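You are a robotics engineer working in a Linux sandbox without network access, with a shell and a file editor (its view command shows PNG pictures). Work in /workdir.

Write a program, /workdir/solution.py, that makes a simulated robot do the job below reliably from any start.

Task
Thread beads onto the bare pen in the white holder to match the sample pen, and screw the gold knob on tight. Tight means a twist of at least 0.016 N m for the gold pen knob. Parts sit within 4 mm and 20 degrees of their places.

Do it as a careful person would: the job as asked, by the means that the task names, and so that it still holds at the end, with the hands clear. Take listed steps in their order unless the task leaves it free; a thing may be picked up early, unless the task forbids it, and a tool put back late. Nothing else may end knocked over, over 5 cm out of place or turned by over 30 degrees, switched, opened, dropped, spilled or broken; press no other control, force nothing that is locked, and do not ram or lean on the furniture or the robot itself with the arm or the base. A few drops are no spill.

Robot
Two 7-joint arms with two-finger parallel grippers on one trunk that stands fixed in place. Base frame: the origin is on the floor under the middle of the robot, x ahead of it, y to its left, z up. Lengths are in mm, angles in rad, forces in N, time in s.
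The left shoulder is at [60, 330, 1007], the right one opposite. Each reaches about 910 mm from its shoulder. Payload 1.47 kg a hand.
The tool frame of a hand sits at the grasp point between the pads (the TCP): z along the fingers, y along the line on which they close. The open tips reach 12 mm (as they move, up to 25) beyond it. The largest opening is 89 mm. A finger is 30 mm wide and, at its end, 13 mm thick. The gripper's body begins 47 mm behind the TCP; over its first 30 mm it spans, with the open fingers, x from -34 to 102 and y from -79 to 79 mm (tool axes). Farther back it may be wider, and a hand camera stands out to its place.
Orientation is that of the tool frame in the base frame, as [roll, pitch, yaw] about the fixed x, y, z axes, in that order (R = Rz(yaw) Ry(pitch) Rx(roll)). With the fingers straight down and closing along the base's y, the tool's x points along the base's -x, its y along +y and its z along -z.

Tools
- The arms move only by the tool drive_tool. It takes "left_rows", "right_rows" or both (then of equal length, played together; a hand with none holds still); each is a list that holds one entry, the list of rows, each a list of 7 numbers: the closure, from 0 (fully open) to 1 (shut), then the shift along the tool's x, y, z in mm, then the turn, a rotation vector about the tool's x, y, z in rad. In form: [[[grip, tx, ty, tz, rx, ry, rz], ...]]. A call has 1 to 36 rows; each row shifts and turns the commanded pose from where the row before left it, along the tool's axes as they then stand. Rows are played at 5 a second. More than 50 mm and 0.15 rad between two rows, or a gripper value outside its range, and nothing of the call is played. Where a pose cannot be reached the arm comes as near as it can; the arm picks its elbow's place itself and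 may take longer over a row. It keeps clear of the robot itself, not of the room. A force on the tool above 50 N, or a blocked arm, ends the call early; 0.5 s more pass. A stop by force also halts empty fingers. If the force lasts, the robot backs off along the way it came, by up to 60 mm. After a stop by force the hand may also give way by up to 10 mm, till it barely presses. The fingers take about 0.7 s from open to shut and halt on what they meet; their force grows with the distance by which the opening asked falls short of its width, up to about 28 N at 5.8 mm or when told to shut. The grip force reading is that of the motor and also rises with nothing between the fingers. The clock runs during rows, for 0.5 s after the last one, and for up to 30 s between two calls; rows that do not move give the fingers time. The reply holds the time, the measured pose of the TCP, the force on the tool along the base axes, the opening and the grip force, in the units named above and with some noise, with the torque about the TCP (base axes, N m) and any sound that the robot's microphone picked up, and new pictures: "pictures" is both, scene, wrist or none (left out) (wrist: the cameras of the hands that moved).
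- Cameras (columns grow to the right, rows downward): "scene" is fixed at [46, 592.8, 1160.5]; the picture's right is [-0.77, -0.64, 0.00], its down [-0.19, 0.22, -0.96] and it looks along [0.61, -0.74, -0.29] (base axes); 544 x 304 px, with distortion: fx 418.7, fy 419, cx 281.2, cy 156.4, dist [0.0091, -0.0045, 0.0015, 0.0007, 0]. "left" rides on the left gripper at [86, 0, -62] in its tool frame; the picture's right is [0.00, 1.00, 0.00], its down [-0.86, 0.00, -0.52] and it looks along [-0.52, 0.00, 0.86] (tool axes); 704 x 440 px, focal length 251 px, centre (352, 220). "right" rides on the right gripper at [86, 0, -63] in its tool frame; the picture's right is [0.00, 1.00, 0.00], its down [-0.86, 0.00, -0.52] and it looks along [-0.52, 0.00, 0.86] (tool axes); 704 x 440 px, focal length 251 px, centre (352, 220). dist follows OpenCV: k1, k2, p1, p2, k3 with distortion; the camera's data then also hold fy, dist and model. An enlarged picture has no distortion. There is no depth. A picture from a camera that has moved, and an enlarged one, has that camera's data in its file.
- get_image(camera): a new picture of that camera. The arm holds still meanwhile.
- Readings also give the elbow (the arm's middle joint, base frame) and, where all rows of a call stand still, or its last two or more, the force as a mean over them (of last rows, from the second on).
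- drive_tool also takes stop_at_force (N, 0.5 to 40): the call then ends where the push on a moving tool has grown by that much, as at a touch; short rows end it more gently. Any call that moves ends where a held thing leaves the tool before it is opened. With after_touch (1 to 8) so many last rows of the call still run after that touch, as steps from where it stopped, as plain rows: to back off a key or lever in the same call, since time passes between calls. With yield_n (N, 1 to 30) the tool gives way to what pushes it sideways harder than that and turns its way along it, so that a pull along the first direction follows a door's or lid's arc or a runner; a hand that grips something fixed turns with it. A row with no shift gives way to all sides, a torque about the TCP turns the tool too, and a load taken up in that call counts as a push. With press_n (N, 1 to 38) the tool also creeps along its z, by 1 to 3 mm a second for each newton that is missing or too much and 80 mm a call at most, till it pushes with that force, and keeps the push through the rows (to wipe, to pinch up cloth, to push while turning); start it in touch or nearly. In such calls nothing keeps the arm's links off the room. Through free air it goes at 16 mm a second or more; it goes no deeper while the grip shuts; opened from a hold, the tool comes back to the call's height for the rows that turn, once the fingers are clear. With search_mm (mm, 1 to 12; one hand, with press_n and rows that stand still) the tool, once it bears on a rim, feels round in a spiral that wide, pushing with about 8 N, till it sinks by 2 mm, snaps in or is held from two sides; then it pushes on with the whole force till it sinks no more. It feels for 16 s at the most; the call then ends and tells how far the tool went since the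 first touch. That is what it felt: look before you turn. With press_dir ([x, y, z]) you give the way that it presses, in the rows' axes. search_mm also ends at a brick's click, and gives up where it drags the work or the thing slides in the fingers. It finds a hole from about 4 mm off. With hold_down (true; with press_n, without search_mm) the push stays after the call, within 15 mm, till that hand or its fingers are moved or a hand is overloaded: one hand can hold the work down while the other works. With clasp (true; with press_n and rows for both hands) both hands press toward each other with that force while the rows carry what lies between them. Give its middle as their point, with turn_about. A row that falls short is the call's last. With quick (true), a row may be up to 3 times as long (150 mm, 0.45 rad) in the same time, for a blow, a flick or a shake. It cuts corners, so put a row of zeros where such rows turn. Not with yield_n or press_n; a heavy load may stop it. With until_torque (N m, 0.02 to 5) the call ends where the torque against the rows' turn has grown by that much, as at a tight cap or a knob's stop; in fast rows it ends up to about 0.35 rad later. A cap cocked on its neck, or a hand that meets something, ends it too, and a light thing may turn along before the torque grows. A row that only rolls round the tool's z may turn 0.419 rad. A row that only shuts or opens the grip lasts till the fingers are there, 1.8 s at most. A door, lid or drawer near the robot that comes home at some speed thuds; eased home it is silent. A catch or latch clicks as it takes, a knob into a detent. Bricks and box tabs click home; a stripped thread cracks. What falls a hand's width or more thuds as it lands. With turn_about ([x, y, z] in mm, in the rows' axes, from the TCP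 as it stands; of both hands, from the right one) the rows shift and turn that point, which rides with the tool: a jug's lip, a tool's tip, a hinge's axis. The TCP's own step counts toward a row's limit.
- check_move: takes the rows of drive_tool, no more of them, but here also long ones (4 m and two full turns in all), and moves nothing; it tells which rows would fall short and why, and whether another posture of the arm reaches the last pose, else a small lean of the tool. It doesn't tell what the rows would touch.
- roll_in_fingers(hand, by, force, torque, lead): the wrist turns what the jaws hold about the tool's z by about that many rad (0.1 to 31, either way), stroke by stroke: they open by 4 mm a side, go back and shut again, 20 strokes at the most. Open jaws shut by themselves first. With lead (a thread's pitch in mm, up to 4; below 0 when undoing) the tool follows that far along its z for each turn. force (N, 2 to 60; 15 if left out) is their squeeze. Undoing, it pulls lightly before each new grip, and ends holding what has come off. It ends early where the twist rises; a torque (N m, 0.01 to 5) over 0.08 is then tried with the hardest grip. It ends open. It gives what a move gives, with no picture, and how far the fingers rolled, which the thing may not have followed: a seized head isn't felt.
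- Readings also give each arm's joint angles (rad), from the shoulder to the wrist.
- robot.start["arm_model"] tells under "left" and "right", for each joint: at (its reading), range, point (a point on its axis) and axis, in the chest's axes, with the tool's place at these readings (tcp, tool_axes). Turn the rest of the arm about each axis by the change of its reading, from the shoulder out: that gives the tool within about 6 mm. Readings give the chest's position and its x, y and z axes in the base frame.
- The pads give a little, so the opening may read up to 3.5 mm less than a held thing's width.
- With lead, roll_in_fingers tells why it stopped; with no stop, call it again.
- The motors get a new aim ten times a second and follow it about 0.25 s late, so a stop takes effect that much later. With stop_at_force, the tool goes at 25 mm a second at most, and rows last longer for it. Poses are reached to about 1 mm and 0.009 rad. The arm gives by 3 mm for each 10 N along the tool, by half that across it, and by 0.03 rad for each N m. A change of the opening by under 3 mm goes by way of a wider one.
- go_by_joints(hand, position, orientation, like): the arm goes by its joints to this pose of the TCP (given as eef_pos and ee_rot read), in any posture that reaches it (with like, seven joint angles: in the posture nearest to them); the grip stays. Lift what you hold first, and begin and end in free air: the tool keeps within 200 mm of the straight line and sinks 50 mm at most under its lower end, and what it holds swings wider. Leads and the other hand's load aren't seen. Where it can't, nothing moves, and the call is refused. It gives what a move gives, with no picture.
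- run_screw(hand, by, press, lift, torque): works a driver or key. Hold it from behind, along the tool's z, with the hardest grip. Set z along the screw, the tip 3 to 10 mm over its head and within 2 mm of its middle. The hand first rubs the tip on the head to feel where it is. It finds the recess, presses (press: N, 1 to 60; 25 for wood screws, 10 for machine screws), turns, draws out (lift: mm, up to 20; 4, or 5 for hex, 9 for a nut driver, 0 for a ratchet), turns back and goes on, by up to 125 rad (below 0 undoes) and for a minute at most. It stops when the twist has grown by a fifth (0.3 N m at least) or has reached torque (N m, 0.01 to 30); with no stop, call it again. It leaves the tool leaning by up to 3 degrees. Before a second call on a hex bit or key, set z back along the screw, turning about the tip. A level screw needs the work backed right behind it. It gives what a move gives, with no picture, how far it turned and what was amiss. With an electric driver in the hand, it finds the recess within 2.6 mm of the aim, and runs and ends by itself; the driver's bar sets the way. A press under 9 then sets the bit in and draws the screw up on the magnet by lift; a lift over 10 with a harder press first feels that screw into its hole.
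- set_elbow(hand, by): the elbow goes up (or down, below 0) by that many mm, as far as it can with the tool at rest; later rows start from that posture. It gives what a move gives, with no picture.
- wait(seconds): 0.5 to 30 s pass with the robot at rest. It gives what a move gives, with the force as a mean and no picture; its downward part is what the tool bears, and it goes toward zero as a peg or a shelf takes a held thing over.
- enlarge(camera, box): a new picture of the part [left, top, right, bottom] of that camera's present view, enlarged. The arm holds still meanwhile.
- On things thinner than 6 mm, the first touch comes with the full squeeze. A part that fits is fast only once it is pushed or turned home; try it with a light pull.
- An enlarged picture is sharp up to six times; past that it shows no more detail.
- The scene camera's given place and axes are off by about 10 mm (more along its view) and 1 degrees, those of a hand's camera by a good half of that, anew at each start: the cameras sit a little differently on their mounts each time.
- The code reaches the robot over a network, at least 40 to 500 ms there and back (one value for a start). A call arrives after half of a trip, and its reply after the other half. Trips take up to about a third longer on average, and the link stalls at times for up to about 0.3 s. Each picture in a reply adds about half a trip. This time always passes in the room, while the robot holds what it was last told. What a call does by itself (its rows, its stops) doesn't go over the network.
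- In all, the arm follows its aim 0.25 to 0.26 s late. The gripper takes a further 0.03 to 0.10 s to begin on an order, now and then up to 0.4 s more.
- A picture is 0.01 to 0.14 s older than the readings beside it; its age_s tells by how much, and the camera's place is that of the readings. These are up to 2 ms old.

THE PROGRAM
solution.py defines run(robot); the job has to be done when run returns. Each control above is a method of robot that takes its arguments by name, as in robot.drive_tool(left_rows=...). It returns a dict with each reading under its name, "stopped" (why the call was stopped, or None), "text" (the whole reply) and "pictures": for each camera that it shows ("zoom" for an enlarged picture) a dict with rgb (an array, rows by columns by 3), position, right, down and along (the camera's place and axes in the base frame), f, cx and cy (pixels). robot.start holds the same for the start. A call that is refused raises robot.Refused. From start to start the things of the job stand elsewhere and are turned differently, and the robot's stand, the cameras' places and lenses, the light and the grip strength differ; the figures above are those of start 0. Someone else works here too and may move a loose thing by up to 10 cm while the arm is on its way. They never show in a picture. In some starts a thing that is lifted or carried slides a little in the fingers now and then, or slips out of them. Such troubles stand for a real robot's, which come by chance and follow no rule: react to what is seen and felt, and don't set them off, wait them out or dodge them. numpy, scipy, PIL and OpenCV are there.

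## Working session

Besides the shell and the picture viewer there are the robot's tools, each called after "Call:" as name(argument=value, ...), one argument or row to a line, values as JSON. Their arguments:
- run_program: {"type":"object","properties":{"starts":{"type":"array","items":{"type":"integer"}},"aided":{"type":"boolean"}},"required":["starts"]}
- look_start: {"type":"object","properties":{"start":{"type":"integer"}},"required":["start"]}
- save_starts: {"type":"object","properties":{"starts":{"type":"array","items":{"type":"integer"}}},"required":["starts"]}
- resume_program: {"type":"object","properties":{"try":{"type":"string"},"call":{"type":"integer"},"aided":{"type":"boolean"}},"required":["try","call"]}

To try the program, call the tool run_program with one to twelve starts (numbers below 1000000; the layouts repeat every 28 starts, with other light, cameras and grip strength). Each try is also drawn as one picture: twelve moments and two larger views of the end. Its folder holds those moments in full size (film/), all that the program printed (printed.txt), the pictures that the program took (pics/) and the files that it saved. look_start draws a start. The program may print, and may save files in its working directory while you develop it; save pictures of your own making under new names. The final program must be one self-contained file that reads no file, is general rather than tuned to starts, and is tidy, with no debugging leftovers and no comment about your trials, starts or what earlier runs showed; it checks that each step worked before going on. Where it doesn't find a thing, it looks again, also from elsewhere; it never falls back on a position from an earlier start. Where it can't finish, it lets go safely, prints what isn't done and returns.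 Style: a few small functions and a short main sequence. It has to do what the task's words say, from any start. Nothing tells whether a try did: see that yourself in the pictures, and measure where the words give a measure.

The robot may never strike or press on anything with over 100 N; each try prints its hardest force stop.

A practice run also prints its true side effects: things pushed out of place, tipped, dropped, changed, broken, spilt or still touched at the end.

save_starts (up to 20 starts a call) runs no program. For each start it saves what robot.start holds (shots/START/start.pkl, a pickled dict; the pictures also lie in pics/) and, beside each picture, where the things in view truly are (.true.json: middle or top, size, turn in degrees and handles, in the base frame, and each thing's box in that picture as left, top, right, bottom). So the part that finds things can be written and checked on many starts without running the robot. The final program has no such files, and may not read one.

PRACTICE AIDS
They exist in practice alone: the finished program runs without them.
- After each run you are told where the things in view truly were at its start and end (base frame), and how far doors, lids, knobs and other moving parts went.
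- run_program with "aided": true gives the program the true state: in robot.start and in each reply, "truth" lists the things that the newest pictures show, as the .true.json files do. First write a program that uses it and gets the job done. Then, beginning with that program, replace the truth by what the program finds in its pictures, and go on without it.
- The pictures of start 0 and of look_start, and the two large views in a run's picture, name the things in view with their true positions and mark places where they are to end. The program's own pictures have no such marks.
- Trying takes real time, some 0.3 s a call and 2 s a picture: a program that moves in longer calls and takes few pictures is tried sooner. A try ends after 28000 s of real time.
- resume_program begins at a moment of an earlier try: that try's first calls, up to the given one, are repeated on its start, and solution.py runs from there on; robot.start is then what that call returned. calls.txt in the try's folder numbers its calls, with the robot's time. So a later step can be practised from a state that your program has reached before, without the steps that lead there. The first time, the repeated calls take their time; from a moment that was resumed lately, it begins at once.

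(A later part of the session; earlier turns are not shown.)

Call:
run_program(
  starts=[4,21,22,10,27,0,24,15,14,20,7,6],
  aided=true,
)

```text
start 4: the program ran to its end; ended at 760 s after 495 calls; force stops 0; side effects: none; picture: runs/023_start4/film.png
truly, at the start (base frame, mm): bare pen stand middle [669.0, 4.0, 844.0], turned -89.0 degrees; blue hexagon bead middle [581.0, -14.0, 763.0], turned 19.0 degrees; white round bead middle [605.0, -218.0, 756.0], turned 177.0 degrees; purple flower bead middle [719.0, 270.0, 754.0], turned -43.0 degrees; green cube bead middle [573.0, 293.0, 756.0], turned -154.0 degrees; red barrel bead middle [726.0, 13.0, 764.0], turned -5.0 degrees; yellow star bead middle [531.0, -11.0, 754.0], turned 1.0 degrees; pink round bead middle [742.0, 181.0, 765.0], turned -47.0 degrees; gold pen knob middle [547.0, 114.0, 759.0], turned 98.0 degrees; black round bead middle [607.0, 126.0, 765.0], turned -66.0 degrees; orange cube bead middle [669.0, 77.0, 764.0], turned 26.0 degrees; swatch card middle [850.0, 273.0, 751.0], turned -86.0 degrees; cream bead board middle [668.0, 24.0, 754.0], turned -89.0 degrees; finished sample pen middle [723.0, -105.0, 849.0], turned -89.0 degrees; top left drawer middle [728.0, 440.0, 624.0], slid to 0.0 (shut 0.0, open 360.0)
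truly, at the end (base frame, mm): bare pen stand middle [669.0, 3.0, 844.0], turned -132.0 degrees; blue hexagon bead middle [670.0, 4.0, 847.0], turned -21.0 degrees; white round bead middle [670.0, 4.0, 859.0], turned 122.0 degrees; purple flower bead middle [669.0, 3.0, 869.0], turned -114.0 degrees; green cube bead middle [669.0, 4.0, 880.0], turned 108.0 degrees; red barrel bead middle [670.0, 4.0, 893.0], turned -16.0 degrees; yellow star bead middle [669.0, 3.0, 904.0], turned -35.0 degrees; pink round bead middle [670.0, 3.0, 915.0], turned -103.0 degrees; gold pen knob middle [669.0, 3.0, 932.0], turned 31.0 degrees
truly, parts that move: top left drawer slides from 0 (shut) to 360 (open) mm: 0 at the start, 0 to 0 on the way, 0 at the end; middle left drawer slides from 0 (shut) to 360 (open) mm: 0 at the start, 0 to 0 on the way, 0 at the end

start 21: the program ran to its end; ended at 1814 s after 1029 calls; force stops 0; side effects: none; picture: runs/023_start21/film.png
truly, at the start (base frame, mm): bare pen stand middle [813.0, 21.0, 844.0], turned 158.0 degrees; blue hexagon bead middle [637.0, -31.0, 763.0], turned 85.0 degrees; white round bead middle [661.0, -163.0, 756.0], turned -173.0 degrees; purple flower bead middle [603.0, 238.0, 754.0], turned 153.0 degrees; green cube bead middle [715.0, 267.0, 756.0], turned 92.0 degrees; red barrel bead middle [698.0, 15.0, 764.0], turned -105.0 degrees; yellow star bead middle [600.0, 20.0, 754.0], turned 49.0 degrees; pink round bead middle [763.0, 184.0, 765.0], turned -152.0 degrees; gold pen knob middle [638.0, 15.0, 766.0], turned -106.0 degrees; black round bead middle [651.0, 138.0, 765.0], turned -67.0 degrees
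truly, at the end (base frame, mm): bare pen stand middle [818.0, 23.0, 844.0], turned 134.0 degrees; blue hexagon bead middle [818.0, 23.0, 847.0], turned 38.0 degrees; white round bead middle [818.0, 23.0, 859.0], turned -164.0 degrees; purple flower bead middle [818.0, 23.0, 869.0], turned 72.0 degrees; green cube bead middle [818.0, 23.0, 880.0], turned 45.0 degrees; red barrel bead middle [818.0, 23.0, 893.0], turned -159.0 degrees; yellow star bead middle [819.0, 22.0, 904.0], turned 30.0 degrees; pink round bead middle [818.0, 23.0, 915.0], turned 164.0 degrees; gold pen knob middle [818.0, 23.0, 933.0], turned 29.0 degrees
truly, parts that move: top left drawer slides from 0 (shut) to 360 (open) mm: 0 at the start, 0 to 0 on the way, 0 at the end; middle left drawer slides from 0 (shut) to 360 (open) mm: 0 at the start, 0 to 0 on the way, 0 at the end

start 22: the program ran to its end; ended at 807 s after 478 calls; force stops 0; side effects: none; picture: runs/023_start22/film.png
truly, at the start (base frame, mm): bare pen stand middle [771.0, -37.0, 844.0], turned -131.0 degrees; blue hexagon bead middle [622.0, 123.0, 763.0], turned 38.0 degrees; white round bead middle [619.0, -82.0, 764.0], turned 72.0 degrees; purple flower bead middle [592.0, 133.0, 754.0], turned 32.0 degrees; green cube bead middle [653.0, 194.0, 756.0], turned -52.0 degrees; red barrel bead middle [690.0, -60.0, 764.0], turned 120.0 degrees; yellow star bead middle [584.0, 20.0, 754.0], turned 72.0 degrees; pink round bead middle [635.0, 230.0, 757.0], turned 16.0 degrees; gold pen knob middle [661.0, -244.0, 759.0], turned -124.0 degrees; black round bead middle [651.0, 88.0, 765.0], turned -67.0 degrees; orange cube bead middle [712.0, 38.0, 764.0], turned 25.0 degrees; cream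 bead board middle [710.0, -15.0, 754.0], turned -90.0 degrees; finished sample pen middle [762.0, -145.0, 849.0], turned -90.0 degrees
truly, at the end (base frame, mm): bare pen stand middle [768.0, -42.0, 844.0], turned -147.0 degrees; blue hexagon bead middle [769.0, -42.0, 847.0], turned 25.0 degrees; white round bead middle [769.0, -42.0, 859.0], turned 55.0 degrees; purple flower bead middle [769.0, -42.0, 869.0], turned 28.0 degrees; green cube bead middle [769.0, -42.0, 880.0], turned -96.0 degrees; red barrel bead middle [769.0, -42.0, 893.0], turned 91.0 degrees; yellow star bead middle [769.0, -43.0, 904.0], turned 29.0 degrees; pink round bead middle [769.0, -42.0, 915.0], turned -30.0 degrees; gold pen knob middle [768.0, -42.0, 933.0], turned -58.0 degrees
truly, parts that move: top left drawer slides from 0 (shut) to 360 (open) mm: 0 at the start, 0 to 0 on the way, 0 at the end

start 10: the program ran to its end; ended at 1336 s after 994 calls; force stops 0; side effects: none; picture: runs/023_start10/film.png
truly, at the start (base frame, mm): bare pen stand middle [731.0, 20.0, 841.0], turned -89.0 degrees; blue hexagon bead middle [697.0, 182.0, 763.0], turned 67.0 degrees; white round bead middle [511.0, -122.0, 764.0], turned 66.0 degrees; purple flower bead middle [567.0, 314.0, 754.0], turned 41.0 degrees; green cube bead middle [662.0, 259.0, 756.0], turned -40.0 degrees; red barrel bead middle [557.0, 1.0, 764.0], turned -22.0 degrees; yellow star bead middle [491.0, 26.0, 754.0], turned 175.0 degrees; pink round bead middle [613.0, 256.0, 757.0], turned 107.0 degrees; gold pen knob middle [596.0, -98.0, 766.0], turned -32.0 degrees; black round bead middle [551.0, 138.0, 765.0], turned -67.0 degrees; orange cube bead middle [612.0,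 88.0, 764.0], turned 25.0 degrees; cream bead board middle [610.0, 35.0, 754.0], turned -90.0 degrees; finished sample pen middle [662.0, -95.0, 849.0], turned -90.0 degrees
truly, at the end (base frame, mm): bare pen stand middle [725.0, 3.0, 844.0], turned -107.0 degrees; blue hexagon bead middle [725.0, 3.0, 847.0], turned 57.0 degrees; white round bead middle [725.0, 3.0, 859.0], turned 65.0 degrees; purple flower bead middle [725.0, 3.0, 869.0], turned -3.0 degrees; green cube bead middle [725.0, 3.0, 880.0], turned -25.0 degrees; red barrel bead middle [725.0, 3.0, 893.0], turned -41.0 degrees; yellow star bead middle [726.0, 3.0, 904.0], turned 110.0 degrees; pink round bead middle [724.0, 3.0, 915.0], turned 60.0 degrees; gold pen knob middle [725.0, 3.0, 935.0], turned 50.0 degrees
truly, parts that move: top left drawer slides from 0 (shut) to 360 (open) mm: 0 at the start, 0 to 0 on the way, 0 at the end; middle left drawer slides from 0 (shut) to 360 (open) mm: 0 at the start, 0 to 0 on the way, 0 at the end

start 27: the program ran to its end; ended at 822 s after 508 calls; force stops 0; side effects: none; picture: runs/023_start27/film.png
truly, at the start (base frame, mm): bare pen stand middle [489.0, -276.0, 842.0], turned 103.0 degrees; blue hexagon bead middle [502.0, -32.0, 763.0], turned 23.0 degrees; white round bead middle [640.0, -141.0, 764.0], turned -128.0 degrees; purple flower bead middle [598.0, 200.0, 754.0], turned 137.0 degrees; green cube bead middle [599.0, 139.0, 756.0], turned 37.0 degrees; red barrel bead middle [486.0, -100.0, 764.0], turned 2.0 degrees; yellow star bead middle [632.0, -28.0, 762.0], turned -89.0 degrees; pink round bead middle [560.0, 133.0, 757.0], turned -178.0 degrees; gold pen knob middle [556.0, -64.0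, 766.0], turned 158.0 degrees; black round bead middle [485.0, 21.0, 765.0], turned -64.0 degrees; orange cube bead middle [548.0, -26.0, 764.0], turned 28.0 degrees; finished sample pen middle [606.0, -206.0, 849.0], turned -87.0 degrees; cream bead board middle [548.0, -79.0, 754.0], turned -87.0 degrees; swatch card middle [750.0, 173.0, 751.0], turned -86.0 degrees
truly, at the end (base frame, mm): bare pen stand middle [478.0, -297.0, 836.0], turned 89.0 degrees; blue hexagon bead middle [479.0, -297.0, 839.0], turned 37.0 degrees; white round bead middle [478.0, -297.0, 851.0], turned 87.0 degrees; purple flower bead middle [478.0, -297.0, 861.0], turned 112.0 degrees; green cube bead middle [478.0, -297.0, 872.0], turned 24.0 degrees; red barrel bead middle [478.0, -297.0, 885.0], turned 64.0 degrees; yellow star bead middle [477.0, -298.0, 896.0], turned -60.0 degrees; pink round bead middle [478.0, -297.0, 907.0], turned -120.0 degrees; gold pen knob middle [478.0, -297.0, 925.0], turned 180.0 degrees
truly, parts that move: top left drawer slides from 0 (shut) to 360 (open) mm: 0 at the start, 0 to 0 on the way, 0 at the end

start 0: the program ran to its end; ended at 727 s after 435 calls; force stops 0; side effects: none; picture: runs/023_start0/film.png
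truly, at the start (base frame, mm): bare pen stand middle [665.0, -40.0, 844.0], turned -88.0 degrees; blue hexagon bead middle [613.0, 132.0, 763.0], turned -123.0 degrees; white round bead middle [587.0, 37.0, 764.0], turned -81.0 degrees; purple flower bead middle [683.0, 251.0, 754.0], turned 32.0 degrees; green cube bead middle [694.0, 208.0, 756.0], turned -122.0 degrees; red barrel bead middle [746.0, -13.0, 764.0], turned -62.0 degrees; yellow star bead middle [571.0, -199.0, 761.0], turned 104.0 degrees; pink round bead middle [623.0, 209.0, 757.0], turned 136.0 degrees; gold pen knob middle [552.0, -136.0, 758.0], turned -92.0 degrees; black round bead middle [602.0, 81.0, 765.0], turned -65.0 degrees; orange cube bead middle [664.0, 33.0, 764.0], turned 27.0 degrees
truly, at the end (base frame, mm): bare pen stand middle [640.0, 106.0, 850.0], turned -141.0 degrees; blue hexagon bead middle [642.0, 107.0, 853.0], turned -171.0 degrees; white round bead middle [643.0, 109.0, 864.0], turned -159.0 degrees; purple flower bead middle [646.0, 111.0, 874.0], turned -90.0 degrees; green cube bead middle [648.0, 113.0, 884.0], turned -131.0 degrees; red barrel bead middle [650.0, 115.0, 897.0], turned -8.0 degrees; yellow star bead middle [652.0, 118.0, 907.0], turned -147.0 degrees; pink round bead middle [655.0, 118.0, 918.0], turned 143.0 degrees; gold pen knob middle [719.0, -50.0, 766.0], turned 82.0 degrees
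truly, parts that move: top left drawer slides from 0 (shut) to 360 (open) mm: 0 at the start, 0 to 0 on the way, 0 at the end
Not done: screwing the knob on (the tip of the bare pen was not found).

start 24: the program ran to its end; ended at 887 s after 560 calls; force stops 0; side effects: none; picture: runs/023_start24/film.png
truly, at the start (base frame, mm): bare pen stand middle [701.0, -89.0, 844.0], turned 168.0 degrees; blue hexagon bead middle [534.0, -131.0, 763.0], turned 75.0 degrees; white round bead middle [493.0, -123.0, 756.0], turned -176.0 degrees; purple flower bead middle [610.0, 237.0, 754.0], turned -115.0 degrees; green cube bead middle [607.0, 168.0, 756.0], turned 176.0 degrees; red barrel bead middle [685.0, 65.0, 764.0], turned -2.0 degrees; yellow star bead middle [655.0, -276.0, 754.0], turned 173.0 degrees; pink round bead middle [483.0, 101.0, 757.0], turned 102.0 degrees; gold pen knob middle [557.0, -279.0, 758.0], turned 30.0 degrees; black round bead middle [551.0, 38.0, 765.0], turned -67.0 degrees; finished sample pen middle [662.0, -195.0, 849.0], turned -90.0 degrees; orange cube bead middle [612.0, -12.0, 764.0], turned 25.0 degrees; cream bead board middle [610.0, -65.0, 754.0], turned -90.0 degrees
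truly, at the end (base frame, mm): bare pen stand middle [700.0, -89.0, 844.0], turned 154.0 degrees; blue hexagon bead middle [701.0, -89.0, 847.0], turned 45.0 degrees; white round bead middle [700.0, -88.0, 859.0], turned 178.0 degrees; purple flower bead middle [700.0, -88.0, 869.0], turned -135.0 degrees; green cube bead middle [700.0, -89.0, 880.0], turned 143.0 degrees; red barrel bead middle [701.0, -89.0, 893.0], turned 5.0 degrees; yellow star bead middle [701.0, -88.0, 904.0], turned 146.0 degrees; pink round bead middle [701.0, -89.0, 915.0], turned -2.0 degrees; gold pen knob middle [700.0, -89.0, 932.0], turned 155.0 degrees
truly, parts that move: top left drawer slides from 0 (shut) to 360 (open) mm: 0 at the start, 0 to 0 on the way, 0 at the end; middle left drawer slides from 0 (shut) to 360 (open) mm: 0 at the start, 0 to 0 on the way, 0 at the end

start 15: the program ran to its end; ended at 1563 s after 982 calls; force stops 0; side effects: none; picture: runs/023_start15/film.png
truly, at the start (base frame, mm): bare pen stand middle [609.0, -311.0, 836.0], turned 53.0 degrees; blue hexagon bead middle [642.0, -89.0, 763.0], turned -105.0 degrees; white round bead middle [508.0, -184.0, 757.0], turned 25.0 degrees; purple flower bead middle [658.0, 134.0, 754.0], turned 82.0 degrees; green cube bead middle [611.0, 99.0, 764.0], turned 128.0 degrees; red barrel bead middle [634.0, 41.0, 764.0], turned 98.0 degrees; yellow star bead middle [603.0, -138.0, 762.0], turned 97.0 degrees; pink round bead middle [522.0, 76.0, 765.0], turned -138.0 degrees; gold pen knob middle [489.0, 7.0, 759.0], turned 101.0 degrees; black round bead middle [557.0, 36.0, 765.0], turned -67.0 degrees; orange cube bead middle [617.0, -15.0, 764.0], turned 25.0 degrees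; cream bead board middle [615.0, -67.0, 754.0], turned -90.0 degrees; finished sample pen middle [667.0, -197.0, 849.0], turned -90.0 degrees; swatch card middle [800.0, 173.0, 751.0], turned -86.0 degrees
truly, at the end (base frame, mm): bare pen stand middle [609.0, -311.0, 836.0], turned 53.0 degrees; blue hexagon bead middle [610.0, -311.0, 839.0], turned -169.0 degrees; white round bead middle [507.0, -169.0, 757.0], turned 66.0 degrees; purple flower bead middle [658.0, 134.0, 754.0], turned 82.0 degrees; green cube bead middle [611.0, 99.0, 764.0], turned 128.0 degrees; red barrel bead middle [634.0, 41.0, 764.0], turned 98.0 degrees; yellow star bead middle [603.0, -138.0, 762.0], turned 97.0 degrees; pink round bead middle [522.0, 76.0, 765.0], turned -138.0 degrees; gold pen knob middle [489.0, 7.0, 759.0], turned 101.0 degrees
truly, parts that move: top left drawer slides from 0 (shut) to 360 (open) mm: 0 at the start, 0 to 0 on the way, 0 at the end
Not done: threading the beads and screwing the knob on (the white round bead could not be picked up).

start 14: the program ran to its end; ended at 381 s after 233 calls; force stops 0; side effects: none; picture: runs/023_start14/film.png
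truly, at the start (base frame, mm): bare pen stand middle [607.0, 34.0, 844.0], turned -93.0 degrees; blue hexagon bead middle [533.0, 60.0, 763.0], turned 137.0 degrees; white round bead middle [646.0, 88.0, 764.0], turned 82.0 degrees; purple flower bead middle [527.0, 289.0, 754.0], turned -132.0 degrees; green cube bead middle [501.0, 208.0, 756.0], turned 156.0 degrees; red barrel bead middle [669.0, 24.0, 764.0], turned 129.0 degrees; yellow star bead middle [516.0, 46.0, 762.0], turned 135.0 degrees; pink round bead middle [694.0, 277.0, 757.0], turned -134.0 degrees; gold pen knob middle [587.0, -102.0, 766.0], turned -126.0 degrees; finished sample pen middle [653.0, -79.0, 849.0], turned -93.0 degrees; black round bead middle [556.0, 160.0, 765.0], turned -70.0 degrees; cream bead board middle [609.0, 54.0, 754.0], turned -93.0 degrees; orange cube bead middle [614.0, 107.0, 764.0], turned 22.0 degrees
truly, at the end (base frame, mm): bare pen stand middle [607.0, 34.0, 844.0], turned -93.0 degrees; blue hexagon bead middle [607.0, 34.0, 847.0], turned 129.0 degrees; white round bead middle [607.0, 34.0, 859.0], turned 128.0 degrees; purple flower bead middle [608.0, 34.0, 869.0], turned -179.0 degrees; green cube bead middle [501.0, 208.0, 756.0], turned 156.0 degrees; red barrel bead middle [669.0, 24.0, 764.0], turned 129.0 degrees; yellow star bead middle [516.0, 46.0, 762.0], turned 135.0 degrees; pink round bead middle [694.0, 277.0, 757.0], turned -134.0 degrees; gold pen knob middle [587.0, -102.0, 766.0], turned -126.0 degrees
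truly, parts that move: top left drawer slides from 0 (shut) to 360 (open) mm: 0 at the start, 0 to 0 on the way, 0 at the end
Not done: threading the beads and screwing the knob on (the green cube bead could not be picked up).

start 20: the program ran to its end; ended at 432 s after 233 calls; force stops 0; side effects: none; picture: runs/023_start20/film.png
truly, at the start (base frame, mm): bare pen stand middle [726.0, -91.0, 844.0], turned -87.0 degrees; blue hexagon bead middle [720.0, -194.0, 763.0], turned -129.0 degrees; white round bead middle [616.0, -76.0, 756.0], turned -134.0 degrees; purple flower bead middle [719.0, 180.0, 754.0], turned 104.0 degrees; green cube bead middle [673.0, 154.0, 756.0], turned -11.0 degrees; red barrel bead middle [791.0, -62.0, 764.0], turned -95.0 degrees; yellow star bead middle [634.0, -173.0, 762.0], turned 24.0 degrees; pink round bead middle [760.0, 179.0, 757.0], turned 167.0 degrees; gold pen knob middle [660.0, -110.0, 766.0], turned -84.0 degrees; black round bead middle [661.0, 29.0, 765.0], turned -64.0 degrees; orange cube bead middle [725.0, -18.0, 764.0], turned 28.0 degrees; cream bead board middle [725.0, -71.0, 754.0], turned -87.0 degrees; finished sample pen middle [784.0, -198.0, 849.0], turned -87.0 degrees
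truly, at the end (base frame, mm): bare pen stand middle [726.0, -91.0, 844.0], turned -87.0 degrees; blue hexagon bead middle [727.0, -91.0, 847.0], turned -128.0 degrees; white round bead middle [614.0, -76.0, 756.0], turned -136.0 degrees; purple flower bead middle [719.0, 180.0, 754.0], turned 104.0 degrees; green cube bead middle [673.0, 154.0, 756.0], turned -11.0 degrees; red barrel bead middle [791.0, -62.0, 764.0], turned -95.0 degrees; yellow star bead middle [634.0, -173.0, 762.0], turned 24.0 degrees; pink round bead middle [760.0, 179.0, 757.0], turned 167.0 degrees; gold pen knob middle [660.0, -110.0, 766.0], turned -84.0 degrees
Not done: threading the beads and screwing the knob on (the tip of the bare pen was not found).

start 7: the program ran to its end; ended at 685 s after 466 calls; force stops 0; side effects: none; picture: runs/023_start7/film.png
truly, at the start (base frame, mm): bare pen stand middle [647.0, -53.0, 844.0], turned 77.0 degrees; blue hexagon bead middle [546.0, -26.0, 763.0], turned 77.0 degrees; white round bead middle [729.0, -1.0, 756.0], turned 157.0 degrees; purple flower bead middle [684.0, 122.0, 762.0], turned -161.0 degrees; green cube bead middle [606.0, 154.0, 764.0], turned 74.0 degrees; red barrel bead middle [531.0, -163.0, 764.0], turned 6.0 degrees; yellow star bead middle [713.0, 47.0, 761.0], turned -74.0 degrees; pink round bead middle [540.0, 201.0, 757.0], turned -24.0 degrees; gold pen knob middle [566.0, -158.0, 766.0], turned -15.0 degrees; finished sample pen middle [662.0, -145.0, 849.0], turned -90.0 degrees; cream bead board middle [610.0, -15.0, 754.0], turned -90.0 degrees; orange cube bead middle [612.0, 38.0, 764.0], turned 25.0 degrees; black round bead middle [551.0, 88.0, 765.0], turned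 -67.0 degrees
truly, at the end (base frame, mm): bare pen stand middle [647.0, -54.0, 844.0], turned 61.0 degrees; blue hexagon bead middle [647.0, -54.0, 847.0], turned 41.0 degrees; white round bead middle [647.0, -54.0, 859.0], turned 114.0 degrees; purple flower bead middle [647.0, -54.0, 869.0], turned 152.0 degrees; green cube bead middle [647.0, -54.0, 880.0], turned 49.0 degrees; red barrel bead middle [647.0, -54.0, 893.0], turned 11.0 degrees; yellow star bead middle [646.0, -53.0, 904.0], turned -134.0 degrees; pink round bead middle [647.0, -53.0, 915.0], turned -59.0 degrees; gold pen knob middle [647.0, -54.0, 932.0], turned -35.0 degrees
truly, parts that move: top left drawer slides from 0 (shut) to 360 (open) mm: 0 at the start, 0 to 0 on the way, 0 at the end

start 6: the program ran to its end; ended at 923 s after 584 calls; force stops 0; side effects: none; picture: runs/023_start6/film.png
truly, at the start (base frame, mm): bare pen stand middle [676.0, 7.0, 844.0], turned -84.0 degrees; blue hexagon bead middle [604.0, -39.0, 763.0], turned 30.0 degrees; white round bead middle [578.0, -136.0, 764.0], turned -52.0 degrees; purple flower bead middle [649.0, 261.0, 754.0], turned 133.0 degrees; green cube bead middle [618.0, 200.0, 764.0], turned 27.0 degrees; red barrel bead middle [603.0, 145.0, 764.0], turned 129.0 degrees; yellow star bead middle [598.0, 24.0, 762.0], turned 163.0 degrees; pink round bead middle [531.0, 218.0, 758.0], turned 108.0 degrees; gold pen knob middle [563.0, 46.0, 766.0], turned -3.0 degrees; finished sample pen middle [678.0, -96.0, 849.0], turned -90.0 degrees; cream bead board middle [627.0, 34.0, 754.0], turned -90.0 degrees; black round bead middle [568.0, 137.0, 765.0], turned -67.0 degrees; orange cube bead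 middle [629.0, 87.0, 764.0], turned 25.0 degrees
truly, at the end (base frame, mm): bare pen stand middle [674.0, 4.0, 844.0], turned -113.0 degrees; blue hexagon bead middle [675.0, 4.0, 847.0], turned -16.0 degrees; white round bead middle [675.0, 4.0, 859.0], turned -80.0 degrees; purple flower bead middle [675.0, 4.0, 869.0], turned 105.0 degrees; green cube bead middle [675.0, 4.0, 880.0], turned 48.0 degrees; red barrel bead middle [675.0, 4.0, 893.0], turned 93.0 degrees; yellow star bead middle [675.0, 5.0, 904.0], turned 163.0 degrees; pink round bead middle [675.0, 4.0, 915.0], turned -30.0 degrees; gold pen knob middle [674.0, 4.0, 932.0], turned -30.0 degrees
truly, parts that move: top left drawer slides from 0 (shut) to 360 (open) mm: 0 at the start, 0 to 0 on the way, 0 at the end
```

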